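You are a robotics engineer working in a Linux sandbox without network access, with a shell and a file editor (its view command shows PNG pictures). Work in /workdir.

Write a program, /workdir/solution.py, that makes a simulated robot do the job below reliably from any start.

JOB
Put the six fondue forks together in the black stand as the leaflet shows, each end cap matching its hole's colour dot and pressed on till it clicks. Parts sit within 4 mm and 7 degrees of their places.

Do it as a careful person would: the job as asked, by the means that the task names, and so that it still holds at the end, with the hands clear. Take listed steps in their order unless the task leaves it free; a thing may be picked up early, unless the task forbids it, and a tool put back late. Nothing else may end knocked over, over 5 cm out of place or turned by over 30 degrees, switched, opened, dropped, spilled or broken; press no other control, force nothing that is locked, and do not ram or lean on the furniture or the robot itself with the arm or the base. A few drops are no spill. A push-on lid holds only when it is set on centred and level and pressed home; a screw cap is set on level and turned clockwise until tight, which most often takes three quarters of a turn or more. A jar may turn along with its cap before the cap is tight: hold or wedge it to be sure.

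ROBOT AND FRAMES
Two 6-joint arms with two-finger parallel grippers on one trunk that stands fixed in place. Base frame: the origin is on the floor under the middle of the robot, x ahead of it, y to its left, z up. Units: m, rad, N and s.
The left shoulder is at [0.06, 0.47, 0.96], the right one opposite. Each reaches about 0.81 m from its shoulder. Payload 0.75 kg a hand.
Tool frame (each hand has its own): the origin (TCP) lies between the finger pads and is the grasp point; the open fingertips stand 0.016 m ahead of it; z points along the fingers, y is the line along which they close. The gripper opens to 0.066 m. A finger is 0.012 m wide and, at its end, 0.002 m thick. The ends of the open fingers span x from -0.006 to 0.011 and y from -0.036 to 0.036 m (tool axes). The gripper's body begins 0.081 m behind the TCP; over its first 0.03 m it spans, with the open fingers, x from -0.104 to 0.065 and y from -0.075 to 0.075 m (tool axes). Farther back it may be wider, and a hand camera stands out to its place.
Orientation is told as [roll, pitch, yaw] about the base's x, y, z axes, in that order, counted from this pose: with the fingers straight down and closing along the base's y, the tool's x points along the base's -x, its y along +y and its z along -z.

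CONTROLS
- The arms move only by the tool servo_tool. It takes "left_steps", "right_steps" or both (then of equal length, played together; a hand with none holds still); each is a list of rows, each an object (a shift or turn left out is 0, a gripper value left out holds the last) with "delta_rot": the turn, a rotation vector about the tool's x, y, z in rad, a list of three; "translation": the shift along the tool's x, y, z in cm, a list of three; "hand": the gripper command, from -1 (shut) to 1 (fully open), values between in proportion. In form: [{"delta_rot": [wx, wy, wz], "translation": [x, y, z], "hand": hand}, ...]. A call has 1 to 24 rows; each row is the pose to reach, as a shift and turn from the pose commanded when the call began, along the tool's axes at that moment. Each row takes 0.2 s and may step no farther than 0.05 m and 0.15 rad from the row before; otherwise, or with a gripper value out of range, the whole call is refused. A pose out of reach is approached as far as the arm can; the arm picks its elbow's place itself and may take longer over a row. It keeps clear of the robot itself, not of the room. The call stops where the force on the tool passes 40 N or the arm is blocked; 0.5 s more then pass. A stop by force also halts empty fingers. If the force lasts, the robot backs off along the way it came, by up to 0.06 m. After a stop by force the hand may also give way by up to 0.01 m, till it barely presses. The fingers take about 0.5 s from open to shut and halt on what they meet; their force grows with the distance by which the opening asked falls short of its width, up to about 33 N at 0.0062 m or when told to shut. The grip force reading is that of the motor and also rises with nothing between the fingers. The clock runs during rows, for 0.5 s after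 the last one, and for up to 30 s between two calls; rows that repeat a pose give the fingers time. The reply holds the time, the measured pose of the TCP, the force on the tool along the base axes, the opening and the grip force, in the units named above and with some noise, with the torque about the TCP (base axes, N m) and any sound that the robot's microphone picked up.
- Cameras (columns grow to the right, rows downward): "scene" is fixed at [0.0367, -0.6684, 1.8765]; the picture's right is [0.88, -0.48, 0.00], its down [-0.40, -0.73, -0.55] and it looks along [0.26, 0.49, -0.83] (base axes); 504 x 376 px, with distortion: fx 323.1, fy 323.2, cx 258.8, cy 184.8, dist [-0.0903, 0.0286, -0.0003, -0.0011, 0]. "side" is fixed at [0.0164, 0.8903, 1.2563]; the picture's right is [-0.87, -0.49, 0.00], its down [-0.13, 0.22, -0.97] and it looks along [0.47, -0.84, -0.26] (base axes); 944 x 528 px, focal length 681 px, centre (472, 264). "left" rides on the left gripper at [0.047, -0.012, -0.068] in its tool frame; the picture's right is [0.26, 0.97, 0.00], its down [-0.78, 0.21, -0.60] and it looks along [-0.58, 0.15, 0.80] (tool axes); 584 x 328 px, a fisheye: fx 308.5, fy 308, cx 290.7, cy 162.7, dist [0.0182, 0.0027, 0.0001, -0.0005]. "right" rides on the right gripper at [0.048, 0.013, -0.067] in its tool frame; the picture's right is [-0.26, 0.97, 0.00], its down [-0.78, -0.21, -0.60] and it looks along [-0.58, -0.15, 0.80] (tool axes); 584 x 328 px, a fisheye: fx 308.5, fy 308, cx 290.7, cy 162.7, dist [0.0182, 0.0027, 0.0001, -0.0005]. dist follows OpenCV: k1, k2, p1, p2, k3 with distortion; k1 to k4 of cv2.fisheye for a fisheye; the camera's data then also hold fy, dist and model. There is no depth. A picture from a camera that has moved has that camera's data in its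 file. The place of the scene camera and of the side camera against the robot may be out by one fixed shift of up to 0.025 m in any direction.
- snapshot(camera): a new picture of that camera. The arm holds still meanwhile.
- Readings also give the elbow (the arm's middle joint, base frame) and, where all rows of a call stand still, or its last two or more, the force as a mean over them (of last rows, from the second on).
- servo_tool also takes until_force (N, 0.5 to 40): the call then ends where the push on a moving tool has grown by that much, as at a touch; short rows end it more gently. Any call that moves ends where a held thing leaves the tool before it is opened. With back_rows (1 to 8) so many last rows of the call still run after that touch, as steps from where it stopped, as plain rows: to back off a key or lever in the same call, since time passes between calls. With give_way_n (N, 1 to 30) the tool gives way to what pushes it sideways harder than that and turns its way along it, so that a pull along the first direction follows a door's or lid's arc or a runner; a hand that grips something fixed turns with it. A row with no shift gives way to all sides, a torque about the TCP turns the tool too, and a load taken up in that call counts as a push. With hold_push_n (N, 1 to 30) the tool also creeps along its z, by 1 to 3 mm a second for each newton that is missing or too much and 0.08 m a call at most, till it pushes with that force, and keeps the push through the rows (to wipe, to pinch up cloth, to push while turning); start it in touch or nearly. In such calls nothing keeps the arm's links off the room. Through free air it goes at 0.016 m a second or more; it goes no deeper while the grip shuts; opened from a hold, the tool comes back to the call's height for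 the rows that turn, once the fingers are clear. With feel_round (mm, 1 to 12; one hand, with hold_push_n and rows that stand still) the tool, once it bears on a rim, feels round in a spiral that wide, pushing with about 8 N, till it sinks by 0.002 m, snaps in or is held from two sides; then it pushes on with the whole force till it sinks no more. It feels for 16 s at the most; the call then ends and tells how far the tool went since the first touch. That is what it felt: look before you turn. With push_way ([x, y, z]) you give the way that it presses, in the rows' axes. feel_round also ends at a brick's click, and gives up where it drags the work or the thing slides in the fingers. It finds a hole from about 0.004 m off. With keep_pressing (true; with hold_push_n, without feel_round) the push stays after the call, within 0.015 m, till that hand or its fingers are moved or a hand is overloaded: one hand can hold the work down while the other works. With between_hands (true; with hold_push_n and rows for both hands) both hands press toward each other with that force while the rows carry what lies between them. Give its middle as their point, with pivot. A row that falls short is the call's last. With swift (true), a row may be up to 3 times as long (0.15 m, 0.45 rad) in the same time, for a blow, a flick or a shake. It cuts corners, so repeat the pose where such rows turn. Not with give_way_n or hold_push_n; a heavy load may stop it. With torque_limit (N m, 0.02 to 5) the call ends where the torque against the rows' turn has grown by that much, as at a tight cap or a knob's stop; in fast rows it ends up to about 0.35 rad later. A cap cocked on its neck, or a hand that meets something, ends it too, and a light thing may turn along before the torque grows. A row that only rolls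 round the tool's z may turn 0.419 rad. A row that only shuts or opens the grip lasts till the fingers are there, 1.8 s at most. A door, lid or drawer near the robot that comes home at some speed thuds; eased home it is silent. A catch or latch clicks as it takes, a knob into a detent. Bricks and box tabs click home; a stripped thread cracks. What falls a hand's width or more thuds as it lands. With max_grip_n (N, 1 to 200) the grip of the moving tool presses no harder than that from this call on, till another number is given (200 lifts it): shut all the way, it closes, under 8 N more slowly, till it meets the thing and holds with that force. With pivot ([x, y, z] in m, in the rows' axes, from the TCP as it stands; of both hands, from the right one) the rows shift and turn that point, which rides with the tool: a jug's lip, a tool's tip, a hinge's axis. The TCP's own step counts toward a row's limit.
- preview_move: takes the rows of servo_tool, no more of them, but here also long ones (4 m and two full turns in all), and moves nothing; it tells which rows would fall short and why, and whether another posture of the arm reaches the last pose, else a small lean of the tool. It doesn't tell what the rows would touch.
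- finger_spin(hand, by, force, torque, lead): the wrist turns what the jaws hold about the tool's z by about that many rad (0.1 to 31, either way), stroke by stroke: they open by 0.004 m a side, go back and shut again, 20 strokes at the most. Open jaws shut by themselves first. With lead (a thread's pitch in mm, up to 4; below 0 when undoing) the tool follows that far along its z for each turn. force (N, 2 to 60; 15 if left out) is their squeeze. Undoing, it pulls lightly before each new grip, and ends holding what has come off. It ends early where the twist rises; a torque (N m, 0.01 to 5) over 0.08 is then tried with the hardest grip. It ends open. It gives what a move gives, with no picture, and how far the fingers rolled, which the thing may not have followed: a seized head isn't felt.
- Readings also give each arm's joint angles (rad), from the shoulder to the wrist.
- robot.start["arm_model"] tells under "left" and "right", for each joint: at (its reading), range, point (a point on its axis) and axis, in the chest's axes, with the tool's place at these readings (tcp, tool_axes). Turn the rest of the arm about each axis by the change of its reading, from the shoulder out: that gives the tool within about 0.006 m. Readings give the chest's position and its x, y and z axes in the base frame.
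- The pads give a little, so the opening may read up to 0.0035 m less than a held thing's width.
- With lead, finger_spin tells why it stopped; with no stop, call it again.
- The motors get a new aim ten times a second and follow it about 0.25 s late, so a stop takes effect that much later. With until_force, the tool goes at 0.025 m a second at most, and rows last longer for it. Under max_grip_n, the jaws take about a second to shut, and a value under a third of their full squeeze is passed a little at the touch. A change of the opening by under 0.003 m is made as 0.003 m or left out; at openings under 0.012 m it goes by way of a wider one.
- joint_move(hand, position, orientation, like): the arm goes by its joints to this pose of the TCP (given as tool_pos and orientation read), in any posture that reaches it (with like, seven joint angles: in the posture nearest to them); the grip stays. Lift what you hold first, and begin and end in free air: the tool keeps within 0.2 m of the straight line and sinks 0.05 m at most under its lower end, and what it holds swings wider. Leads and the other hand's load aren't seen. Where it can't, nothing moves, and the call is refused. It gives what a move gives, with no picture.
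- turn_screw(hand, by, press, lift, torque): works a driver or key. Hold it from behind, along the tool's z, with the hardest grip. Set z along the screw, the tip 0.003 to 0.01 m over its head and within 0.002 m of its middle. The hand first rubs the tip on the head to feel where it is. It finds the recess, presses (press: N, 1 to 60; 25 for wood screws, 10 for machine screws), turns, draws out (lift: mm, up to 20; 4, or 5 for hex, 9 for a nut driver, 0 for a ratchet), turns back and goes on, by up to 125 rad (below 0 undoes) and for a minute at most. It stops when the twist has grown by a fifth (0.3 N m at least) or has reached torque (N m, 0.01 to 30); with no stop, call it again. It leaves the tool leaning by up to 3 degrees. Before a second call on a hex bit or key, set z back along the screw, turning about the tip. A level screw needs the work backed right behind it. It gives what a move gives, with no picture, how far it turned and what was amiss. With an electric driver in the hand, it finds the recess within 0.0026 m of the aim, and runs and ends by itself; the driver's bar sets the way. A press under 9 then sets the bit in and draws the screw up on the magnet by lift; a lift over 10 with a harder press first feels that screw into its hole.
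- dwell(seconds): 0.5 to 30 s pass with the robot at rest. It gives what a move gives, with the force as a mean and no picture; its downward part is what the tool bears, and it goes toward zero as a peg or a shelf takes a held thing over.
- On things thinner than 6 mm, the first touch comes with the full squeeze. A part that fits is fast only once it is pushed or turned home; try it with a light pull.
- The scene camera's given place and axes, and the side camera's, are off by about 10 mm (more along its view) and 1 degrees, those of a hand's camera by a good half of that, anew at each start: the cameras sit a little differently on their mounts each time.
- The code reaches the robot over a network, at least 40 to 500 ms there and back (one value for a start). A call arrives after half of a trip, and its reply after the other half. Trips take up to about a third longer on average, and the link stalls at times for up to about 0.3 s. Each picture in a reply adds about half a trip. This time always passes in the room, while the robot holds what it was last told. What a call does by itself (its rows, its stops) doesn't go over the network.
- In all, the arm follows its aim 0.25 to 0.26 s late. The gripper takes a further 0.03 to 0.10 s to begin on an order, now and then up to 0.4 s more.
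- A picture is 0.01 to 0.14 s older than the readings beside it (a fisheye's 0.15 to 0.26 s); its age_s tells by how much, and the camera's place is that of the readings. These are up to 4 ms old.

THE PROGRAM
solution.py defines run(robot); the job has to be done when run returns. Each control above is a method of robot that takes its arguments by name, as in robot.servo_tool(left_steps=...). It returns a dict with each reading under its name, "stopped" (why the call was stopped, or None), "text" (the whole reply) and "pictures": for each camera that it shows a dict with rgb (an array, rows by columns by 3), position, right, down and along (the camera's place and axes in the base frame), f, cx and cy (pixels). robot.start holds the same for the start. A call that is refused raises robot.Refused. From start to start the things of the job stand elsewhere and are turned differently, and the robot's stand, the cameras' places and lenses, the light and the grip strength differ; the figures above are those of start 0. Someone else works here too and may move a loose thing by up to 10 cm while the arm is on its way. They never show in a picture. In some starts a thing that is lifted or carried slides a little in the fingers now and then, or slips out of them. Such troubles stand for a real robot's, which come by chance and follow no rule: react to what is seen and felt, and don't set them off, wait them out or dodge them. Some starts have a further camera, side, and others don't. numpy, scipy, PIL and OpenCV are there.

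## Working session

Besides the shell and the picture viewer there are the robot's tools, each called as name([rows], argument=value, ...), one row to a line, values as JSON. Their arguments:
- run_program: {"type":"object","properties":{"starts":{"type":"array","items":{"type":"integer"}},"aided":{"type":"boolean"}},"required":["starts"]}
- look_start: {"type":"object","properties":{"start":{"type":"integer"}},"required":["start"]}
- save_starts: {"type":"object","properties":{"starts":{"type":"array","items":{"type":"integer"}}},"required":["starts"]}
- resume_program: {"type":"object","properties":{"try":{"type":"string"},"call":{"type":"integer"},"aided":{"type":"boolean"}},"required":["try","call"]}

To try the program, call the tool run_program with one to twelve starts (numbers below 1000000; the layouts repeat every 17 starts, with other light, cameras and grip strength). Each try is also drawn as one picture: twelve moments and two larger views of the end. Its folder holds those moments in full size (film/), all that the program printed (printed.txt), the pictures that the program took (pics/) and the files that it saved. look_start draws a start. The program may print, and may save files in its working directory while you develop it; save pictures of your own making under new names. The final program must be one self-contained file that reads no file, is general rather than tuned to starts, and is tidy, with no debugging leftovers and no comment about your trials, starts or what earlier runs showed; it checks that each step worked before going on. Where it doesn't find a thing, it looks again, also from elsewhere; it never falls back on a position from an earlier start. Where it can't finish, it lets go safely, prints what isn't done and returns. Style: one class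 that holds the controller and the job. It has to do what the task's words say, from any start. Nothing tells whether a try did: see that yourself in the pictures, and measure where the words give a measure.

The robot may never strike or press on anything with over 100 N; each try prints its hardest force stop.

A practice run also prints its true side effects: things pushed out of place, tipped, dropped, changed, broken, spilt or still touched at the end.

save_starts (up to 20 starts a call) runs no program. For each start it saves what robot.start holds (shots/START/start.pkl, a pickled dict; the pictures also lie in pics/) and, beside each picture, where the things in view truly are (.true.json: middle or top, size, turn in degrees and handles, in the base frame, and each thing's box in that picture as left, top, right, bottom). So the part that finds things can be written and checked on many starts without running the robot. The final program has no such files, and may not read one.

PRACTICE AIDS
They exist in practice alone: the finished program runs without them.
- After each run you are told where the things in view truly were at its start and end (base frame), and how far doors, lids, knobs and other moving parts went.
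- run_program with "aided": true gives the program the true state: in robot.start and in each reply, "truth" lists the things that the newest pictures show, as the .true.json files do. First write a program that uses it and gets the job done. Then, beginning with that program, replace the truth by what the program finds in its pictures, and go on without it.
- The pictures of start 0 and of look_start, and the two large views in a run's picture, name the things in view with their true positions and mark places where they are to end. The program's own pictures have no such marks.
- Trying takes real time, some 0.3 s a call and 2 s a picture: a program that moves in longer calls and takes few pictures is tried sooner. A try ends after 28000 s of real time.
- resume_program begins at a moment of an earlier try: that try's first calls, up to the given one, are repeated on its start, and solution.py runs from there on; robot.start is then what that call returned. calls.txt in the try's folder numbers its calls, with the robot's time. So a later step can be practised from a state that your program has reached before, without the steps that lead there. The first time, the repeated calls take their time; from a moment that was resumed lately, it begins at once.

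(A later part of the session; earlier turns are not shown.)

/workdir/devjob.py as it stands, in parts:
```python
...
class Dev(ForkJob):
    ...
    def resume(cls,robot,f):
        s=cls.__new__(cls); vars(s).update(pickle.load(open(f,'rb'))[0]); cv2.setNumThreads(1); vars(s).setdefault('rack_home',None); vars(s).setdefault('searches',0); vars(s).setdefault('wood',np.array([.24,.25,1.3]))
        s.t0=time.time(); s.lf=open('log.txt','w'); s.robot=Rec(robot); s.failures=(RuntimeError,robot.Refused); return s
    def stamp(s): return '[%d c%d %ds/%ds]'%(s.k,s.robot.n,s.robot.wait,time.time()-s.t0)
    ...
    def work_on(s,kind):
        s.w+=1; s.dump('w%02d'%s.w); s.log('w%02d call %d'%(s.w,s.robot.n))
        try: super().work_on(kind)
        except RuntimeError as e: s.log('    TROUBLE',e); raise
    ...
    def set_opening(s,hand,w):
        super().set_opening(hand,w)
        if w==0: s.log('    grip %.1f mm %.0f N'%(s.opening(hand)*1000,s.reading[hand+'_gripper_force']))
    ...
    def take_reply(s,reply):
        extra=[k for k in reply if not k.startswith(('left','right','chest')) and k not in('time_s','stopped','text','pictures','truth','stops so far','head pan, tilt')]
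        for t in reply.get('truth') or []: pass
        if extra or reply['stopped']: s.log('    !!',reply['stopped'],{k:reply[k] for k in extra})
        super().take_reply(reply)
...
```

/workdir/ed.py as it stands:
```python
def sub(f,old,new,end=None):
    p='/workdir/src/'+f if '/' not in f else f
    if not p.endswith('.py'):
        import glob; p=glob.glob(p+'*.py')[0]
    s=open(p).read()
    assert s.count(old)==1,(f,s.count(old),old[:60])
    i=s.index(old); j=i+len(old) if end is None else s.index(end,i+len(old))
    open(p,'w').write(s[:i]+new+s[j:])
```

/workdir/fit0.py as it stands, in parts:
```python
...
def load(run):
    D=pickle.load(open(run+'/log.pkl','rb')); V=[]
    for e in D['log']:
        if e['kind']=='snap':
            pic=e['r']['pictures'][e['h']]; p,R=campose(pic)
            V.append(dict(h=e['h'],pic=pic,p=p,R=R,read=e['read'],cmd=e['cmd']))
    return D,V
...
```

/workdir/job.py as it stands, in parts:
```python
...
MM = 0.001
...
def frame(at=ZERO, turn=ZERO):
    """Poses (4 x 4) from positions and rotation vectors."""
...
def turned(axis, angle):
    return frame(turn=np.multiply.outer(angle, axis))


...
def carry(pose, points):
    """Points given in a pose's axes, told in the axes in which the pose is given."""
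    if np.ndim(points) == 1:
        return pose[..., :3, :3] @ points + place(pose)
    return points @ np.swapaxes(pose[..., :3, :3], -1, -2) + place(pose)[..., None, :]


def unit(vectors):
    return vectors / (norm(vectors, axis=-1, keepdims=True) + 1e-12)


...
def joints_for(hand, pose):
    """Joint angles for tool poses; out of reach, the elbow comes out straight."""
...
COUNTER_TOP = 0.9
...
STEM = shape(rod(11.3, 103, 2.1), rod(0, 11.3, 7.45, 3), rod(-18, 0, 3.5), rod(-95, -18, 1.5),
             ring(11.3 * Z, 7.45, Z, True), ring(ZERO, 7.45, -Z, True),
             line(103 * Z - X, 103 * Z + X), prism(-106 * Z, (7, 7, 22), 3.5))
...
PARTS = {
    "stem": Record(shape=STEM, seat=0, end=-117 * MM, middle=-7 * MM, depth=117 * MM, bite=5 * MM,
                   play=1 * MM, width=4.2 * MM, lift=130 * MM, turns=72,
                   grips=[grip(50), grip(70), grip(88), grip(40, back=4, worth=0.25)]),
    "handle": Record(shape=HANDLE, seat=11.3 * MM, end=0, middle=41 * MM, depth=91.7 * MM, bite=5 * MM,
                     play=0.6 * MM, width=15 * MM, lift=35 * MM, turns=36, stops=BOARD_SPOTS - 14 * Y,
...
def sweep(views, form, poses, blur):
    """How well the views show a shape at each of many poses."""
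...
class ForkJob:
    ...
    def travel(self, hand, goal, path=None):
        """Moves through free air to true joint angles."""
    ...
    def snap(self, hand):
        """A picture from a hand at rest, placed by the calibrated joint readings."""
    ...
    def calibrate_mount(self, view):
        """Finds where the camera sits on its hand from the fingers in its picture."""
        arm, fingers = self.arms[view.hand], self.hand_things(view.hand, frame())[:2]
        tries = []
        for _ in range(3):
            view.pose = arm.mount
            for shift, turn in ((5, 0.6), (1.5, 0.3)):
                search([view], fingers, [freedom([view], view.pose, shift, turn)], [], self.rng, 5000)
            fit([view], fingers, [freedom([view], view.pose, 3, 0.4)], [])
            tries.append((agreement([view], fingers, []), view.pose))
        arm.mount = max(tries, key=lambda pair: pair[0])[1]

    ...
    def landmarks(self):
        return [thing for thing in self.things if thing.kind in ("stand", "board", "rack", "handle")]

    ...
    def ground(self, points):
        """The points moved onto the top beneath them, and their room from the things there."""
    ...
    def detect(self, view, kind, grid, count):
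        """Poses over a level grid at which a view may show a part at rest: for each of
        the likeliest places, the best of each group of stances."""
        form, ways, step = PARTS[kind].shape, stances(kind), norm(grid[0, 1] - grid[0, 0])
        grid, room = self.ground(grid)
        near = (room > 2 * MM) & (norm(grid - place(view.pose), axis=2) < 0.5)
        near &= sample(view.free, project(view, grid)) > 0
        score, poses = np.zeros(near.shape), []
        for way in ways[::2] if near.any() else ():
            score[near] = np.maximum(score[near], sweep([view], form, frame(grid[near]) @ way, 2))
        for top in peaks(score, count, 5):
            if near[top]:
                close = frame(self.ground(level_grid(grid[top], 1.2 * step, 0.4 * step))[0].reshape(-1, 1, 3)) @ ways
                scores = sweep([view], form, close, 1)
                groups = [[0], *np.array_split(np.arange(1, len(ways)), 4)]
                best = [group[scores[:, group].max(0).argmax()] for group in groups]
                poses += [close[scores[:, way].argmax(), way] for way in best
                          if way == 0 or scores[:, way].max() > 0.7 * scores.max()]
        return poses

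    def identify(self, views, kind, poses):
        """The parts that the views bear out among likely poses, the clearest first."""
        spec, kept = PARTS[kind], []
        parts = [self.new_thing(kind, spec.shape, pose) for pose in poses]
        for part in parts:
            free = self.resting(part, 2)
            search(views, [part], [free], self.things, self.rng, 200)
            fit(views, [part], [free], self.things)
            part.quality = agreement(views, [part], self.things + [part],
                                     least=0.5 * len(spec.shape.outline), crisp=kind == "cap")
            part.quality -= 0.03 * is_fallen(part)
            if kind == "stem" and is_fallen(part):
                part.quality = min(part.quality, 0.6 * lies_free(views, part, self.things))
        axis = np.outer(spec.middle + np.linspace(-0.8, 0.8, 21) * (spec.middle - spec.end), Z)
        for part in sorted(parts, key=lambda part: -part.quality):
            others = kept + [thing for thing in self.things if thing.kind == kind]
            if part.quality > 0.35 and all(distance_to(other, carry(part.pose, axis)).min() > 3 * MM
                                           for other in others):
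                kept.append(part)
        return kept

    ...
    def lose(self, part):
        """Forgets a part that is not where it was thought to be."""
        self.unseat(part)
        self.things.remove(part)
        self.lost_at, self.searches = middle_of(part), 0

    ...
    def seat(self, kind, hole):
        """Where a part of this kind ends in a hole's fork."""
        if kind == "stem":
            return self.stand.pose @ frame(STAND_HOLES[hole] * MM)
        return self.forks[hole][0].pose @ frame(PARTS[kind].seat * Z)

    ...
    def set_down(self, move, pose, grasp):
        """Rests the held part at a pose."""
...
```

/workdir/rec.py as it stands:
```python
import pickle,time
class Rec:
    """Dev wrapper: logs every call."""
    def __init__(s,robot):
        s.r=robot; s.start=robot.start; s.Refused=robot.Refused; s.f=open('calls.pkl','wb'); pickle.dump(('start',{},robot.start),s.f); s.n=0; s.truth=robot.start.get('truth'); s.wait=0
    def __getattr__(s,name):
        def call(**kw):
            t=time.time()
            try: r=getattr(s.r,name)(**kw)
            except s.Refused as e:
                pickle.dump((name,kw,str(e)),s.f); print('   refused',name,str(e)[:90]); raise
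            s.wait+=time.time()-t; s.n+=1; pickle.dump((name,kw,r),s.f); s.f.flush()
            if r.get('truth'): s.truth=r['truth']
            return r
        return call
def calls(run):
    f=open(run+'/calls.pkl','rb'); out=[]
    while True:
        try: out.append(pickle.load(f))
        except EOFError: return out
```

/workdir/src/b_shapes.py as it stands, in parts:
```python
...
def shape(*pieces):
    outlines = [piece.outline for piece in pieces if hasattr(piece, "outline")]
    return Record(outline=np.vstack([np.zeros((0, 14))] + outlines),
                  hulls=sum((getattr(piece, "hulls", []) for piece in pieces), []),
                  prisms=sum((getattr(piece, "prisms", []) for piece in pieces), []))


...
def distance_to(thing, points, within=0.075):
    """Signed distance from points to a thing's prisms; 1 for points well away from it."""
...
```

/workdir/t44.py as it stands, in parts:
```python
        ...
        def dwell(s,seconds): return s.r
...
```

resume_program(try="021_start108", call=163, aided=true)

```text
start 108: the program ran to its end; ended at 602 s after 83 calls; force stops 0; side effects: none; picture: runs/031_start108/film.png
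truly, at the start (base frame, m): fork stand middle [0.574, 0.159, 0.97], turned -91.0 degrees; fork stem middle [0.402, -0.069, 1.023], turned -104.0 degrees; fork handle middle [0.445, 0.281, 0.953], turned -92.0 degrees; fork stem middle [0.443, -0.079, 1.023], turned -104.0 degrees; fork handle middle [0.443, 0.239, 0.953], turned -92.0 degrees; fork stem middle [0.393, -0.108, 1.023], turned -104.0 degrees; fork handle middle [0.442, 0.197, 0.953], turned -92.0 degrees; fork stem middle [0.433, -0.118, 1.023], turned -104.0 degrees; fork handle middle [0.44, 0.155, 0.953], turned -92.0 degrees; fork stem middle [0.383, -0.146, 1.023], turned -104.0 degrees; fork handle middle [0.439, 0.113, 0.953], turned -92.0 degrees; fork stem middle [0.424, -0.157, 1.023], turned -104.0 degrees; fork handle middle [0.438, 0.071, 0.953], turned -92.0 degrees; end cap middle [0.395, 0.157, 0.92], turned -92.0 degrees; end cap middle [0.56, -0.046, 0.908], turned 134.0 degrees; end cap middle [0.362, 0.339, 0.908], turned -44.0 degrees
truly, at the end (base frame, m): fork stand middle [0.574, 0.159, 0.97], turned -91.0 degrees; fork stem middle [0.572, 0.054, 1.033], turned -22.0 degrees; fork handle middle [0.445, 0.281, 0.953], turned -92.0 degrees; fork stem middle [0.575, 0.264, 1.033], turned -17.0 degrees; fork handle middle [0.443, 0.239, 0.953], turned -92.0 degrees; fork stem middle [0.573, 0.095, 1.033], turned -31.0 degrees; fork handle middle [0.442, 0.197, 0.953], turned -92.0 degrees; fork stem middle [0.433, -0.118, 1.023], turned -104.0 degrees; fork handle middle [0.44, 0.155, 0.953], turned -92.0 degrees; fork stem middle [0.383, -0.146, 1.023], turned -104.0 degrees; fork handle middle [0.439, 0.113, 0.953], turned -92.0 degrees; fork stem middle [0.424, -0.157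, 1.023], turned -104.0 degrees; fork handle middle [0.438, 0.071, 0.953], turned -92.0 degrees; end cap middle [0.395, 0.157, 0.92], turned -92.0 degrees; end cap middle [0.56, -0.046, 0.908], turned 134.0 degrees; end cap middle [0.362, 0.339, 0.908], turned -44.0 degrees
  ~~~~~~~~~~^^
  File "/workdir/devjob.py", line 34, in survey
    views=super().survey(); T=[t for t in s.things if len(t.shape.outline)]
  File "/workdir/job.py", line 1148, in survey
    raise RuntimeError("the stems and handles were not found")
RuntimeError: the stems and handles were not found

[0 c79 127s/162s]
```

View /workdir/runs/031_start108/film.png

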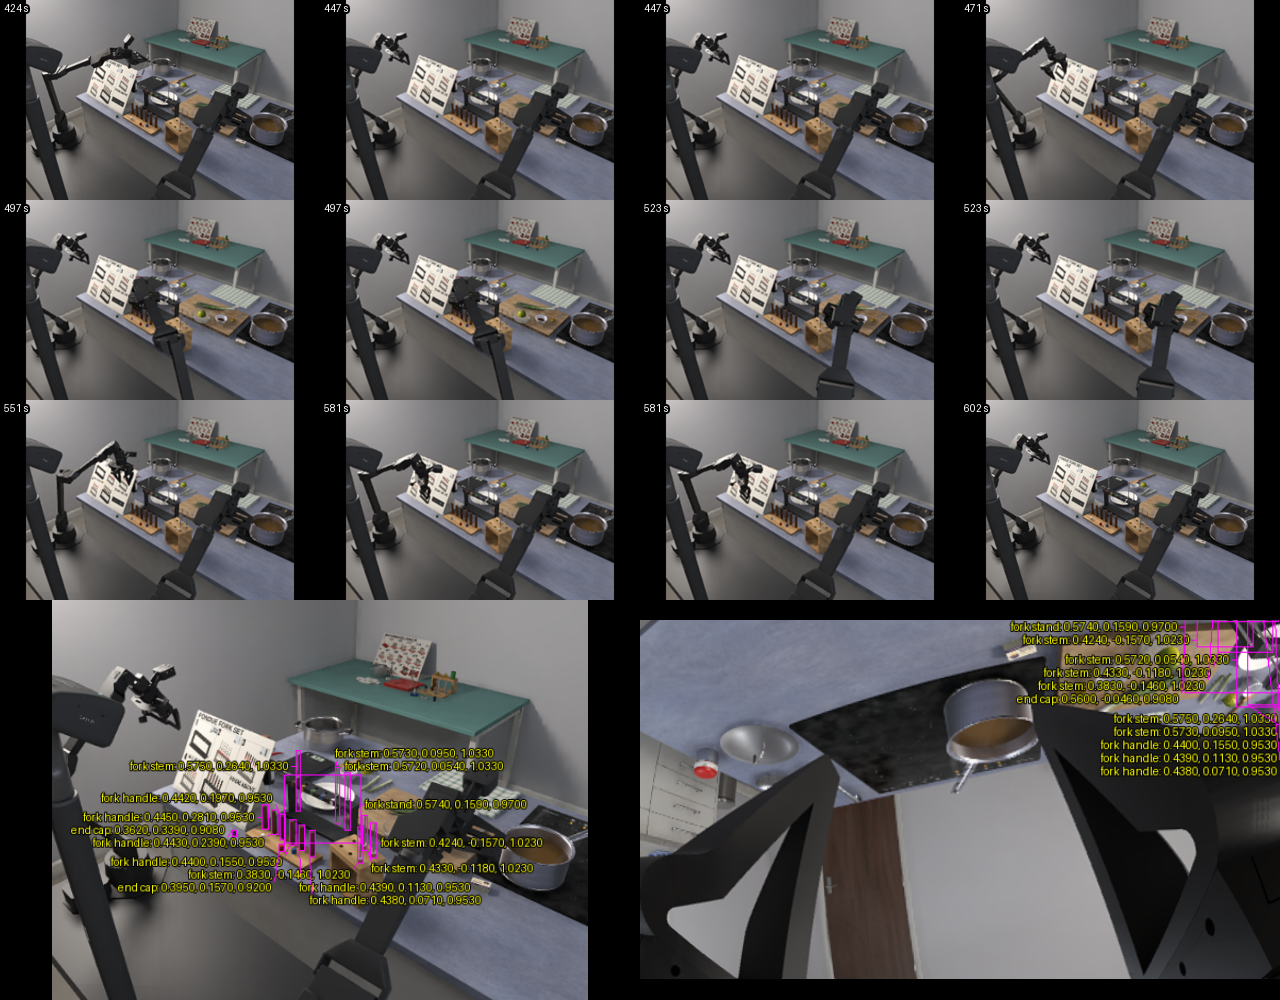

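```bash
cd /workdir; sed -n 158,170p runs/031_start108/calls.txt | tr '\n' ';'; ls runs/031_start108 runs/031_start108/pics | head -20; python3 - <<'E'
import pickle,numpy as np
from rec import calls
s,r=pickle.load(open('runs/030_start108/state.pkl','rb'))
print([(t['centre'],t['tilt']) for t in s.get('truth',[]) if t['name']=='fork stem'],s['left_orientation'],s['left_wrist_force'])
C=calls('runs/031_start108'); s=C[0][2]; print(s['time_s'],s['left_tool_pos'],[(t['centre'],t['tilt']) for t in s.get('truth',[]) if t['name']=='fork stem'])
E
```

```text
158 410.5 s joint_move;159 412.1 s servo_tool;160 417.6 s servo_tool;161 418.4 s servo_tool;162 424.0 s servo_tool;163 429.4 s servo_tool;164 431.2 s servo_tool;165 432.8 s dwell;166 432.9 s snapshot;167 433.1 s snapshot;168 434.0 s joint_move;169 439.5 s servo_tool;170 443.3 s servo_tool;runs/031_start108:
calls.pkl
calls.txt
film
film.png
log.txt
pics
printed.txt
solution.py

runs/031_start108/pics:
204_left.json
204_left.png
205_right.json
205_right.png
210_left.json
210_left.png
213_right.json
213_right.png
216_left.json
[([0.572, 0.054, 1.033], 0), ([0.528, 0.265, 0.998], 27), ([0.573, 0.095, 1.033], 0), ([0.433, -0.118, 1.023], 0), ([0.383, -0.146, 1.023], 0), ([0.424, -0.157, 1.023], 0)] [2.08, -1.477, -2.025] [0.2, -0.4, 0.4]
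432.8 [0.5585, 0.2451, 1.2508] [([0.572, 0.054, 1.033], 0), ([0.575, 0.264, 1.033], 0), ([0.573, 0.095, 1.033], 0), ([0.433, -0.118, 1.023], 0), ([0.383, -0.146, 1.023], 0), ([0.424, -0.157, 1.023], 0)]
```

```bash
cd /workdir; python3 - <<'E'
from ed import sub
sub('f_','''    def identify(self, views, kind, poses):''','''    def detect_leaning(self, view, count):
        """Poses at which a view may show a stem that stands on its tines and leans on something."""
        def poses_of(ends):
            axes = unit(ends[..., 1, :] - ends[..., 0, :])
            tilts = unit(np.cross(Z, axes)) * np.arccos(axes[..., 2:])
            return frame(ends[..., 0, :] - PARTS["stem"].end * axes, tilts)

        edges = np.vstack([carry(thing.pose, thing.shape.outline[:, :3]) for thing in self.landmarks()])
        rests = self.rng.normal(self.rng.choice(edges[edges[:, 2] > COUNTER_TOP + 0.09], 80000), 4 * MM)
        ends = np.stack([self.ground(self.rng.uniform(rests - 0.14, rests + 0.14))[0], rests], 1)
        poses = poses_of(ends)
        axes = carry(poses, np.outer(np.linspace(-0.1, 0.1, 21), Z))
        room = np.min([distance_to(thing, axes, 0).min(1) for thing in self.landmarks()], 0)
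        ends = ends[(room > 0) & (poses[:, 2, 2] < 0.98)]
        ends = ends[np.argsort(-sweep([view], STEM, poses_of(ends), 2))[:400]]
        for spread, blur in ((4, 1.5), (2, 1), (1, 0.7)):
            near = ends[:, None] + self.rng.normal(size=(len(ends), 30, 2, 3)) * spread * MM * [X + Y, X + Y + Z]
            scores = sweep([view], STEM, poses_of(near), blur)
            ends = near[np.arange(len(near)), scores.argmax(1)]
        return list(poses_of(ends[np.argsort(-scores.max(1))[:count]]))

    def identify(self, views, kind, poses):''')
sub('f_','''                          if way == 0 or scores[:, way].max() > 0.7 * scores.max()]
        return poses
''','''                          if way == 0 or scores[:, way].max() > 0.7 * scores.max()]
        return poses + (self.detect_leaning(view, count) if kind == "stem" else [])
''')
E
python3 -c "import dv"; cat > solution.py <<'E'
import sys; sys.path.insert(0,'/workdir')
import os; os.environ['OMP_NUM_THREADS']='1'; os.environ['OPENBLAS_NUM_THREADS']='1'
from devjob import *
import traceback
def run(robot):
    job=Dev.resume(robot,'/workdir/runs/023_start114/w06.pkl')
    try:
        m=job.move; h=m.hand
        above=frame(.132*Z-.022*job.stand.pose[:3,1]+.012*Y)@job.seat('stem',m.goal)@m.put
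        job.travel(h,joints_for(h,above)); job.set_opening(h,.012); job.take_reply(job.robot.dwell(seconds=2)); job.set_opening(h,0)
        job.snap(h); print([(t['centre'],t['tilt']) for t in job.robot.truth if t['tilt']>5])
        ins=job.inspect; n=[0]
        def inspect(*a):
            n[0]+=1
            if n[0]>7: raise KeyError
            return ins(*a)
        Dev.inspect=lambda s,*a: inspect(*a)
        for _ in range(4):
            try: job.work_on('stem')
            except RuntimeError as e: print(e); job.unrest=.6
    except Exception: print(traceback.format_exc()[-300:])
    print(job.stamp())
E
```

```text
(no output)
```

resume_program(try="023_start114", call=154, aided=true)

```text
start 114: the program ran to its end; ended at 575 s after 73 calls; force stops 0; side effects: ff stem3 is still touched; picture: runs/032_start114/film.png
truly, at the start (base frame, m): fork stand middle [0.505, 0.116, 0.97], turned -85.0 degrees; fork stem middle [0.355, -0.157, 1.023], turned -70.0 degrees; fork handle middle [0.416, 0.193, 0.953], turned -91.0 degrees; fork stem middle [0.394, -0.143, 1.023], turned -70.0 degrees; fork handle middle [0.415, 0.151, 0.953], turned -91.0 degrees; fork stem middle [0.369, -0.195, 1.023], turned -70.0 degrees; fork handle middle [0.414, 0.109, 0.953], turned -91.0 degrees; fork stem middle [0.408, -0.18, 1.023], turned -70.0 degrees; fork handle middle [0.412, 0.067, 0.953], turned -91.0 degrees; fork stem middle [0.382, -0.232, 1.023], turned -70.0 degrees; fork handle middle [0.411, 0.025, 0.953], turned -91.0 degrees; fork stem middle [0.422, -0.218, 1.023], turned -70.0 degrees; fork handle middle [0.41, -0.017, 0.953], turned -91.0 degrees; end cap middle [0.367, 0.068, 0.92], turned -91.0 degrees; end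 cap middle [0.364, -0.015, 0.92], turned -91.0 degrees; end cap middle [0.309, 0.193, 0.908], turned -175.0 degrees
truly, at the end (base frame, m): fork stand middle [0.505, 0.116, 0.97], turned -85.0 degrees; fork stem middle [0.511, 0.054, 1.033], turned -1.0 degrees; fork handle middle [0.416, 0.193, 0.953], turned -91.0 degrees; fork stem middle [0.507, 0.095, 1.033], turned -54.0 degrees; fork handle middle [0.415, 0.151, 0.953], turned -91.0 degrees; fork stem middle [0.503, 0.137, 1.033], turned -32.0 degrees; fork handle middle [0.414, 0.109, 0.953], turned -91.0 degrees; fork stem middle [0.409, -0.18, 1.152], turned -70.0 degrees; fork handle middle [0.412, 0.067, 0.953], turned -91.0 degrees; fork stem middle [0.515, 0.012, 1.033], turned -52.0 degrees; fork handle middle [0.411, 0.025, 0.953], turned -91.0 degrees; fork stem middle [0.422, -0.218, 1.023], turned -70.0 degrees; fork handle middle [0.41, -0.017, 0.953], turned -91.0 degrees; end cap middle [0.367, 0.068, 0.92], turned -91.0 degrees; end cap middle [0.364, -0.015, 0.92], turned -91.0 degrees; end cap middle [0.309, 0.193, 0.908], turned -175.0 degrees
[]
[13 c73 163s/168s]
```

```bash
cd /workdir; grep ' meas \|lower to 107' runs/032_start114/log.txt | cut -c1-250; python3 - <<'E'
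s=open('solution.py').read()
i=s.index("        above=frame"); k=s.index("        job.snap(h)")
s=s[:i]+'''        pose=frame((.441,.128,.901),17*DEG*Y)@turned(X,-6*DEG)@turned(Z,-85*DEG)@frame(.117*Z)
        job.set_down(m,pose,m.put); m.part.pose=frame(.13*Z)@pose; job.lose(m.part); job.unrest=.6
'''+s[k:]
s=s.replace('range(4)','range(3)')
open('solution.py','w').write(s)
E
```

```text
[8 c18 46s/47s]  meas q [0.42 0.43 0.29 0.59] off [  0.7  -0.8 132.1] -> [  2.6   0.4 129.5] tilt 0.7 seat 0.0 eyes [(259, 65, 21), (372, 0, 20), (303, 34, 20), (162, -10, 58)] true-est [ -0.8   0.5 -12.5] tilt 1
    lower to 107: [  1.1  -0.9 105.2] F [0.4, -0.8, 2.2] w 3.1
[11 c52 117s/121s]  meas q [0.49 0.34 0.38 0.66] off [  1.2  -1.7 127.1] -> [  2.    0.5 126.5] tilt 0.4 seat 0.0 eyes [(235, 63, 18), (321, 15, 23), (277, 39, 19), (159, -3, 57)] true-est [-1.3 -0.3 -0.5] tilt 0
    lower to 107: [  0.    0.2 105.6] F [-0.7, -1.1, 2.8] w 2.7
```

resume_program(try="023_start114", call=154, aided=true)

```text
start 114: the program ran to its end; ended at 506 s after 34 calls; force stops 0; side effects: none; picture: runs/033_start114/film.png
truly, at the start (base frame, m): fork stand middle [0.505, 0.116, 0.97], turned -85.0 degrees; fork stem middle [0.355, -0.157, 1.023], turned -70.0 degrees; fork handle middle [0.416, 0.193, 0.953], turned -91.0 degrees; fork stem middle [0.394, -0.143, 1.023], turned -70.0 degrees; fork handle middle [0.415, 0.151, 0.953], turned -91.0 degrees; fork stem middle [0.369, -0.195, 1.023], turned -70.0 degrees; fork handle middle [0.414, 0.109, 0.953], turned -91.0 degrees; fork stem middle [0.408, -0.18, 1.023], turned -70.0 degrees; fork handle middle [0.412, 0.067, 0.953], turned -91.0 degrees; fork stem middle [0.382, -0.232, 1.023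], turned -70.0 degrees; fork handle middle [0.411, 0.025, 0.953], turned -91.0 degrees; fork stem middle [0.422, -0.218, 1.023], turned -70.0 degrees; fork handle middle [0.41, -0.017, 0.953], turned -91.0 degrees; end cap middle [0.367, 0.068, 0.92], turned -91.0 degrees; end cap middle [0.364, -0.015, 0.92], turned -91.0 degrees; end cap middle [0.309, 0.193, 0.908], turned -175.0 degrees
truly, at the end (base frame, m): fork stand middle [0.505, 0.116, 0.97], turned -85.0 degrees; fork stem middle [0.511, 0.054, 1.033], turned -1.0 degrees; fork handle middle [0.416, 0.193, 0.953], turned -91.0 degrees; fork stem middle [0.448, 0.145, 0.919], turned -120.0 degrees; fork handle middle [0.415, 0.151, 0.953], turned -91.0 degrees; fork stem middle [0.369, -0.195, 1.023], turned -70.0 degrees; fork handle middle [0.414, 0.109, 0.953], turned -91.0 degrees; fork stem middle [0.408, -0.18, 1.023], turned -70.0 degrees; fork handle middle [0.412, 0.067, 0.953], turned -91.0 degrees; fork stem middle [0.515, 0.012, 1.033], turned -52.0 degrees; fork handle middle [0.411, 0.025, 0.953], turned -91.0 degrees; fork stem middle [0.422, -0.218, 1.023], turned -70.0 degrees; fork handle middle [0.41, -0.017, 0.953], turned -91.0 degrees; end cap middle [0.367, 0.068, 0.92], turned -91.0 degrees; end cap middle [0.364, -0.015, 0.92], turned -91.0 degrees; end cap middle [0.309, 0.193, 0.908], turned -175.0 degrees
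[([0.448, 0.145, 0.919], 89)]
* MM * Z, (0.13, 0.22) if part.kind == "cap" else (0.18, 0.28))
  File "solution.py", line 17, in <lambda>
    Dev.inspect=lambda s,*a: inspect(*a)
                             ~~~~~~~^^^^
  File "solution.py", line 15, in inspect
    if n[0]>7: raise KeyError
               ^^^^^^^^^^^^^^
KeyError

[14 c34 74s/106s]
```

```bash
cd /workdir; grep 'identify\|keep' runs/033_start114/log.txt | cut -c1-250; sed -i 's/pose=frame((.441,.128,.901),17\*DEG\*Y)@turned(X,-6\*DEG)@turned(Z,-85\*DEG)/pose=frame((.440,.150,.901),5*DEG*Z)@turned(Y,16*DEG)@turned(Z,-100*DEG)/' solution.py; grep -n pose= solution.py
```

```text
[8 c14 37s/41s]  identify 1 0.61 [('0.45', [477, 128, 921], 'L', '')]
[9 c17 42s/49s]  identify 1 0.76 []
[10 c20 46s/60s]  identify 2 0.74 [('0.40', [423, 157, 921], 'L', '')]
[11 c23 53s/68s]  identify 1 0.65 [('0.38', [424, 157, 919], 'L', '')]
[12 c26 57s/79s]  identify 3 0.74 [('0.39', [362, 494, 907], 'L', '')]
[13 c30 67s/91s]  identify 1 0.43 []
[14 c34 74s/106s]  identify 4 0.72 [('0.41', [469, 119, 906], 'L', '')]
9:        pose=frame((.440,.150,.901),5*DEG*Z)@turned(Y,16*DEG)@turned(Z,-100*DEG)@frame(.117*Z)
10:        job.set_down(m,pose,m.put); m.part.pose=frame(.13*Z)@pose; job.lose(m.part); job.unrest=.6
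```

resume_program(try="023_start114", call=154, aided=true)

```text
start 114: the program ran to its end; ended at 507 s after 33 calls; force stops 0; side effects: none; picture: runs/034_start114/film.png
truly, at the start (base frame, m): fork stand middle [0.505, 0.116, 0.97], turned -85.0 degrees; fork stem middle [0.355, -0.157, 1.023], turned -70.0 degrees; fork handle middle [0.416, 0.193, 0.953], turned -91.0 degrees; fork stem middle [0.394, -0.143, 1.023], turned -70.0 degrees; fork handle middle [0.415, 0.151, 0.953], turned -91.0 degrees; fork stem middle [0.369, -0.195, 1.023], turned -70.0 degrees; fork handle middle [0.414, 0.109, 0.953], turned -91.0 degrees; fork stem middle [0.408, -0.18, 1.023], turned -70.0 degrees; fork handle middle [0.412, 0.067, 0.953], turned -91.0 degrees; fork stem middle [0.382, -0.232, 1.023], turned -70.0 degrees; fork handle middle [0.411, 0.025, 0.953], turned -91.0 degrees; fork stem middle [0.422, -0.218, 1.023], turned -70.0 degrees; fork handle middle [0.41, -0.017, 0.953], turned -91.0 degrees; end cap middle [0.367, 0.068, 0.92], turned -91.0 degrees; end cap middle [0.364, -0.015, 0.92], turned -91.0 degrees; end cap middle [0.309, 0.193, 0.908], turned -175.0 degrees
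truly, at the end (base frame, m): fork stand middle [0.505, 0.116, 0.97], turned -85.0 degrees; fork stem middle [0.511, 0.054, 1.033], turned -1.0 degrees; fork handle middle [0.416, 0.193, 0.953], turned -87.0 degrees; fork stem middle [0.454, 0.175, 0.915], turned -140.0 degrees; fork handle middle [0.415, 0.151, 0.953], turned -91.0 degrees; fork stem middle [0.369, -0.195, 1.023], turned -70.0 degrees; fork handle middle [0.414, 0.109, 0.953], turned -91.0 degrees; fork stem middle [0.408, -0.18, 1.023], turned -70.0 degrees; fork handle middle [0.412, 0.067, 0.953], turned -91.0 degrees; fork stem middle [0.515, 0.012, 1.033], turned -52.0 degrees; fork handle middle [0.411, 0.025, 0.953], turned -91.0 degrees; fork stem middle [0.422, -0.218, 1.023], turned -70.0 degrees; fork handle middle [0.41, -0.017, 0.953], turned -91.0 degrees; end cap middle [0.367, 0.068, 0.92], turned -91.0 degrees; end cap middle [0.364, -0.015, 0.92], turned -91.0 degrees; end cap middle [0.309, 0.193, 0.908], turned -175.0 degrees
[([0.454, 0.175, 0.915], 91)]
d_parts
    view = self.inspect(spot, (0.2, 0.32), list(worth))
  File "solution.py", line 17, in <lambda>
    Dev.inspect=lambda s,*a: inspect(*a)
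                             ~~~~~~~^^^^
  File "solution.py", line 15, in inspect
    if n[0]>7: raise KeyError
               ^^^^^^^^^^^^^^
KeyError

[14 c33 73s/100s]
```

```bash
cd /workdir && ls && wc -l src/*.py && cat src/f_survey.py
```

```text
G.pkl
G1.0.pkl
G1.6.pkl
__pycache__
an1.py
an2.py
an3.py
an4.py
an5.py
dev.py
devjob.py
dv.py
dvtools.py
e1.py
e2.py
e3.py
ed.py
f1.py
f2.py
f3.py
f4.py
f5.py
f6.py
f7.py
fit0.py
geo.py
job.py
keep
ld.py
mont.py
o1.txt
o2.txt
pics
pm.py
rec.py
runs
shots
solution.py
src
start0
stub_drop.py
stub_full.py
t.jpg
t1.jpg
t1.py
t10.py
t11.py
t12.py
t13.py
t14.py
t15.py
t16.py
t17.py
t18.py
t19.py
t2.py
t20.py
t21.py
t22.py
t23.py
t24.py
t25.py
t26.py
t27.py
t28.py
t29.py
t3.py
t30.py
t31.py
t32.py
t33.py
t34.py
t35.py
t36.py
t37.py
t38.py
t39.py
t4.py
t40.py
t41.py
t42.py
t43.py
t44.py
t45.py
t5.py
t6.py
t7.py
t8.py
t9.py
t_list.py
v
  130 src/a_geometry.py
  202 src/b_shapes.py
  307 src/c_vision.py
  251 src/d_motion.py
  163 src/e_looking.py
  311 src/f_survey.py
  442 src/g_work.py
 1806 total
    # ------------------------------------------------------------ finding things

    def overlook(self, hand, spot, distances, toward=(-0.6, 0, 0.8)):
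        """A view of the counter round a spot, as nearly as may be from the given side."""
        def steep(joints, eyes):
            return unit(eyes - spot) @ toward - 0.02 * abs(joints - self.joints(hand)).max(1)

        patch = spot + distances[0] * np.array([-0.2 * X, 0.2 * X, -0.25 * Y, 0.25 * Y])
        return self.look(hand, patch, distances, steep, ignore=self.things)

    def find_holder(self, views, name, form, kind, spots):
        """Finds a holder by the pattern of the parts on it, and adds them all."""
        step = 4 * MM
        grid = counter_grid(step, COUNTER_TOP + spots[0, 2] * MM)
        score = sweep(views, PARTS[kind].shape, frame(grid), 1.5)
        tries = []
        for pose in lattice(score, step, spots, np.ones(len(spots)), 3):
            group = [self.new_thing(name, form, pose)]
            group += [self.new_thing(kind, PARTS[kind].shape, pose @ frame(spot * MM)) for spot in spots]
            search(views, group, [sliding(group, 4, 2)], self.things + group, self.rng, 500)
            fit(views, group, [sliding(group, 4, 2)], self.things + group)
            tries.append((agreement(views, group, self.things + group, 300), group))
        quality, group = max(tries, key=lambda pair: pair[0])
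        if quality < 0.2:
            return None
        self.things += group
        return group[0]

    def find_leaflet(self, views):
        """Finds the leaning leaflet, which the arms must keep clear of."""
        grid = counter_grid(10 * MM)[:32].reshape(-1, 1, 3)
        poses = (frame(grid, np.outer(np.arange(-115, -60, 6) * DEG, Z)) @ turned(X, LEAFLET_LEAN)).reshape(-1, 4, 4)
        tries = []
        for index in np.argsort(-sweep(views, LEAFLET, poses, 3))[:8]:
            leaflet = self.new_thing("leaflet", LEAFLET, poses[index])
            search(views, [leaflet], [sliding([leaflet], 8, 4)], self.things, self.rng, 300)
            tries.append((agreement(views, [leaflet], self.things, 100), leaflet))
        quality, leaflet = max(tries, key=lambda pair: pair[0])
        if quality < 0.25:
            return None
        self.things.append(leaflet)
        return leaflet

    def find_juicer(self, views):
        """Finds the glass juicer close behind the work, with its board, by the lime on it."""
        grid, votes = level_grid(np.array([0.65, -0.2, COUNTER_TOP + LIME_HEIGHT]), 0.25, 5 * MM), 0
        for view in views:
            red, green, blue = np.moveaxis(sample(view.rgb, project(view, grid)).astype(float), 2, 0)
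            votes = votes + ((green > 1.8 * blue + 10) & (green > 0.85 * red))
        votes = cv2.GaussianBlur(votes.astype(np.float32), (0, 0), 3)
        if votes.max() > 2:
            self.add("juicer", JUICER, frame(grid[peaks(votes, 1, 3)[0]] - LIME_HEIGHT * Z))

    def adjust(self, views):
        """Fits views and things to one another, then calibrates the arms on the result."""
        for view in views:
            if view.quality < 0.5:
                arm = self.arms[view.hand]
                view.pose = tool_pose(view.hand, view.read + arm.offset) @ arm.mount
                self.register(view, 10, 2, (-1, 0, 1))
        views = [view for view in views if view.quality > 0.4]
        groups = [[holder] + self.loose(kind) for holder, kind in ((self.board, "handle"), (self.rack, "stem"))]
        freedoms = [freedom([view], view.pose, 4, 0.6) for view in views]
        freedoms += [sliding(group, 4, 1) for group in groups]
        fit(views, [self.stand] + sum(groups, []), freedoms, self.things)
        self.calibrate([view for view in views if self.refine(view)])

    def survey(self):
        """Calibrates both arms and finds the stand, the holders with their parts and the leaflet."""
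        views, wide, leaflet = [], [], None
        for hand in HANDS:
            self.park(hand)
            self.snap(hand)
        for hand in HANDS:
            views.append(self.find_stand(hand))
            self.calibrate(views)
            self.stand_views(hand, views, 3, (0.28, 0.42))
            self.park(hand)
        for x, ys in ((0.4, (0.3, 0.08)), (0.46, (0.38, 0.18)), (0.35, (0.22, 0))):
            for hand in HANDS:
                side = np.sign(SHOULDER[hand][1])
                spots = [np.array([x, side * y, 0.97]) for y in ys]
                wide += filter(None, [self.overlook(hand, spot, (0.33, 0.42)) for spot in spots])
                self.park(hand)
            for view in wide:
                guess = view.pose
                if not self.register(view, 4, 0.6):
                    view.pose = guess
            self.board = self.board or self.find_holder(views + wide, "board", BOARD, "handle", BOARD_SPOTS)
            self.rack = self.rack or self.find_holder(views + wide, "rack", RACK, "stem", RACK_HOLES)
            leaflet = leaflet or self.find_leaflet(views[::2] + wide)
            if self.board and self.rack and leaflet:
                break
        if not (self.board and self.rack):
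            raise RuntimeError("the stems and handles were not found")
        self.unexplored.shape = CAP_LEVEL
        views += [view for view in wide if self.register(view, 3, 0.5)]
        self.adjust(views)
        for hand in HANDS:
            self.stand_views(hand, views, 3, (0.2, 0.3))
            self.park(hand)
        self.adjust(views)
        self.find_juicer(views)
        dots = [tint(views, carry(self.stand.pose, ring(dot - Y, 3, Y).outline[:, :3]), self.things)
                for dot in STAND_FRONT_DOTS]
        wood = self.colour_of(views, self.loose("handle")[2])
        if any(colour is None for colour in dots + [wood]):
            raise RuntimeError("the colours were not seen")
        self.dots, self.wood = np.array(dots), wood
        return views

    # ------------------------------------------------------------ finding loose parts

    def loose(self, kind):
        placed = sum(self.forks, [])
        return [thing for thing in self.things if thing.kind == kind and thing not in placed]

    def open_holes(self, kind):
        """The holes whose fork takes a part of this kind next."""
        return [hole for hole, fork in enumerate(self.forks) if len(fork) == list(PARTS).index(kind)]

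    def missing(self, kind):
        return len(self.open_holes(kind)) - len(self.loose(kind))

    def ground(self, points):
        """The points moved onto the top beneath them, and their room from the things there."""
        points = points * (1, 1, 0) + COUNTER_TOP * Z
        for holder in (self.board, self.stand):
            _, _, middle, _, _, half, _ = holder.shape.prisms[0]
            points[distance_to(holder, points + 5 * MM * Z) < 0, 2] = COUNTER_TOP + middle + half
        others = [thing for thing in self.things if thing not in (self.board, self.unexplored)]
        return points, np.min([distance_to(thing, points + 20 * MM * Z) for thing in others], 0)

    @staticmethod
    def resting(part, shift):
        """The freedom of a part at rest."""
        if is_fallen(part):
            return freedom([part], frame(middle_of(part)), (shift, shift, 1.5), (2, 2, 8))
        return sliding([part], shift, 0 if part.kind in PARTS else 3)

    def detect(self, view, kind, grid, count):
        """Poses over a level grid at which a view may show a part at rest: for each of
        the likeliest places, the best of each group of stances."""
        form, ways, step = PARTS[kind].shape, stances(kind), norm(grid[0, 1] - grid[0, 0])
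        grid, room = self.ground(grid)
        near = (room > 2 * MM) & (norm(grid - place(view.pose), axis=2) < 0.5)
        near &= sample(view.free, project(view, grid)) > 0
        score, poses = np.zeros(near.shape), []
        for way in ways[::2] if near.any() else ():
            score[near] = np.maximum(score[near], sweep([view], form, frame(grid[near]) @ way, 2))
        for top in peaks(score, count, 5):
            if near[top]:
                close = frame(self.ground(level_grid(grid[top], 1.2 * step, 0.4 * step))[0].reshape(-1, 1, 3)) @ ways
                scores = sweep([view], form, close, 1)
                groups = [[0], *np.array_split(np.arange(1, len(ways)), 4)]
                best = [group[scores[:, group].max(0).argmax()] for group in groups]
                poses += [close[scores[:, way].argmax(), way] for way in best
                          if way == 0 or scores[:, way].max() > 0.7 * scores.max()]
        return poses + (self.detect_leaning(view, count) if kind == "stem" else [])

    def detect_leaning(self, view, count):
        """Poses at which a view may show a stem that stands on its tines and leans on something."""
        def poses_of(ends):
            axes = unit(ends[..., 1, :] - ends[..., 0, :])
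            tilts = unit(np.cross(Z, axes)) * np.arccos(axes[..., 2:])
            return frame(ends[..., 0, :] - PARTS["stem"].end * axes, tilts)

        edges = np.vstack([carry(thing.pose, thing.shape.outline[:, :3]) for thing in self.landmarks()])
        rests = self.rng.normal(self.rng.choice(edges[edges[:, 2] > COUNTER_TOP + 0.09], 80000), 4 * MM)
        ends = np.stack([self.ground(self.rng.uniform(rests - 0.14, rests + 0.14))[0], rests], 1)
        poses = poses_of(ends)
        axes = carry(poses, np.outer(np.linspace(-0.1, 0.1, 21), Z))
        room = np.min([distance_to(thing, axes, 0).min(1) for thing in self.landmarks()], 0)
        ends = ends[(room > 0) & (poses[:, 2, 2] < 0.98)]
        ends = ends[np.argsort(-sweep([view], STEM, poses_of(ends), 2))[:400]]
        for spread, blur in ((4, 1.5), (2, 1), (1, 0.7)):
            near = ends[:, None] + self.rng.normal(size=(len(ends), 30, 2, 3)) * spread * MM * [X + Y, X + Y + Z]
            scores = sweep([view], STEM, poses_of(near), blur)
            ends = near[np.arange(len(near)), scores.argmax(1)]
        return list(poses_of(ends[np.argsort(-scores.max(1))[:count]]))

    def identify(self, views, kind, poses):
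        """The parts that the views bear out among likely poses, the clearest first."""
        spec, kept = PARTS[kind], []
        parts = [self.new_thing(kind, spec.shape, pose) for pose in poses]
        for part in parts:
            free = self.resting(part, 2)
            search(views, [part], [free], self.things, self.rng, 200)
            fit(views, [part], [free], self.things)
            part.quality = agreement(views, [part], self.things + [part],
                                     least=0.5 * len(spec.shape.outline), crisp=kind == "cap")
            part.quality -= 0.03 * is_fallen(part)
            if kind == "stem" and is_fallen(part):
                part.quality = min(part.quality, 0.6 * lies_free(views, part, self.things))
        axis = np.outer(spec.middle + np.linspace(-0.8, 0.8, 21) * (spec.middle - spec.end), Z)
        for part in sorted(parts, key=lambda part: -part.quality):
            others = kept + [thing for thing in self.things if thing.kind == kind]
            if part.quality > 0.35 and all(distance_to(other, carry(part.pose, axis)).min() > 3 * MM
                                           for other in others):
                kept.append(part)
        return kept

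    def colour_of(self, views, part):
        others = [thing for thing in self.things if thing is not part]
        return tint(views, carry(part.pose, PARTS[part.kind].swatch * MM), others)

    def hole_for(self, views, cap):
        """The hole whose dot has a cap's colour, or None."""
        colour = self.colour_of(views, cap)
        if colour is None:
            return None
        unlike = norm(self.dots - colour, axis=1)
        return int(unlike.argmin()) if unlike.min() < 0.3 else None

    def is_wanted(self, views, part):
        """Whether a part is one of those missing; a cap is marked with its hole."""
        if part.kind == "cap":
            part.hole = self.hole_for(views, part)
            return part.hole in set(self.open_holes("cap")) - {cap.hole for cap in self.loose("cap")}
        if part.kind == "handle":
            colour = self.colour_of(views, part)
            if colour is None or norm(colour - self.wood) > 0.25:
                return False
        return self.missing(part.kind) > 0

    def inspect(self, spot, distances, worth=None):
        """A registered view of a spot by the hand that can take it; worth rates the places
        that it should show as well."""
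        for hand in sorted(HANDS, key=lambda hand: norm(spot - SHOULDER[hand])):
            def rate(joints, eyes):
                value = -abs(unit(eyes - spot)[:, 2] - 0.75)
                if worth:
                    lens = self.arms[hand].lens
                    local = carry(inv(tool_pose(hand, joints)), np.array(worth))
                    value += (sample(lens.free, project(lens, local)) * (norm(local, axis=2) < 0.36)).mean(1) * 2
                return value

            self.park(OTHER[hand])
            view = self.look(hand, spot, distances, rate)
            if view:
                guess = view.pose
                if not self.register(view, 3, 0.5):
                    view.pose = guess
                return view
        return None

    def confirm(self, part):
        """Takes a close look at a doubtful part; gives the part as it is found there, or None."""
        middle = middle_of(part)
        view = self.inspect(middle + 9 * MM * Z, (0.13, 0.22) if part.kind == "cap" else (0.18, 0.28))
        if view:
            poses = [part.pose] + self.detect(view, part.kind, level_grid(middle, 24 * MM, 2 * MM), 4)
            for found in self.identify([view], part.kind, poses):
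                if found.quality > 0.45 and self.is_wanted([view], found):
                    return found
        return None

    def find_parts(self, kind):
        """Looks, each time where least has been seen, till no part of this kind is missing."""
        centre = self.lost_at if self.lost_at is not None else carry(self.stand.pose, -0.14 * Y)
        cells, room = (grid.reshape(-1, *grid.shape[2:]) for grid in self.ground(counter_grid(15 * MM)))
        cells += 12 * MM * Z
        unseen = np.exp(-(norm((cells - centre)[:, :2], axis=1) / 0.22) ** 2) * (room > 10 * MM)
        seats = {hole: self.seat(kind, hole) for hole in self.open_holes(kind)}
        places = list(seats.values()) + [self.rack.pose @ frame(hole * MM) for hole in RACK_HOLES if kind == "stem"]
        views, doubted = [], []
        self.unexplored.shape = CAP_LEVEL
        self.searches += 1
        for turn in range(14):
            spot = centre + 20 * MM * Z if turn == 0 else cells[unseen.argmax()]
            worth = cells[self.rng.choice(len(cells), 120, p=unseen / unseen.sum())]
            view = self.inspect(spot, (0.2, 0.32), list(worth))
            unseen[norm(cells - spot, axis=1) < 0.04] *= 0.2
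            if not view:
                continue
            views.append(view)
            unseen[in_sight(view, cells, self.things) & (norm(cells - place(view.pose), axis=1) < 0.4)] *= 0.08
            for part in self.identify(views, kind, places + self.detect(view, kind, counter_grid(5 * MM), 12)):
                if not self.is_wanted(views, part):
                    continue
                if part.quality < 0.58 or is_fallen(part) or self.unrest:
                    if sum(norm(middle_of(part) - earlier) < 10 * MM for earlier in doubted) > 1:
                        continue
                    doubted.append(middle_of(part))
                    part = self.confirm(part)
                if part:
                    self.keep(part, seats)
            if not self.missing(kind):
                self.lost_at, self.searches = None, 0
                return
        raise RuntimeError(f"a {kind} was not found")

    def keep(self, part, seats):
        """Adds a found part to the known things, and to its fork if it sits in one."""
        self.things.append(part)
        for hole, seat in seats.items():
            if norm(place(part.pose) - place(seat)) < 6 * MM and getattr(part, "hole", hole) == hole:
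                self.forks[hole].append(part)

    def unseat(self, part):
        """Takes a part off its fork's list; gives whether it was on one."""
        forks = [fork for fork in self.forks if part in fork]
        for fork in forks:
            fork.remove(part)
        return bool(forks)

    def lose(self, part):
        """Forgets a part that is not where it was thought to be."""
        self.unseat(part)
        self.things.remove(part)
        self.lost_at, self.searches = middle_of(part), 0
```

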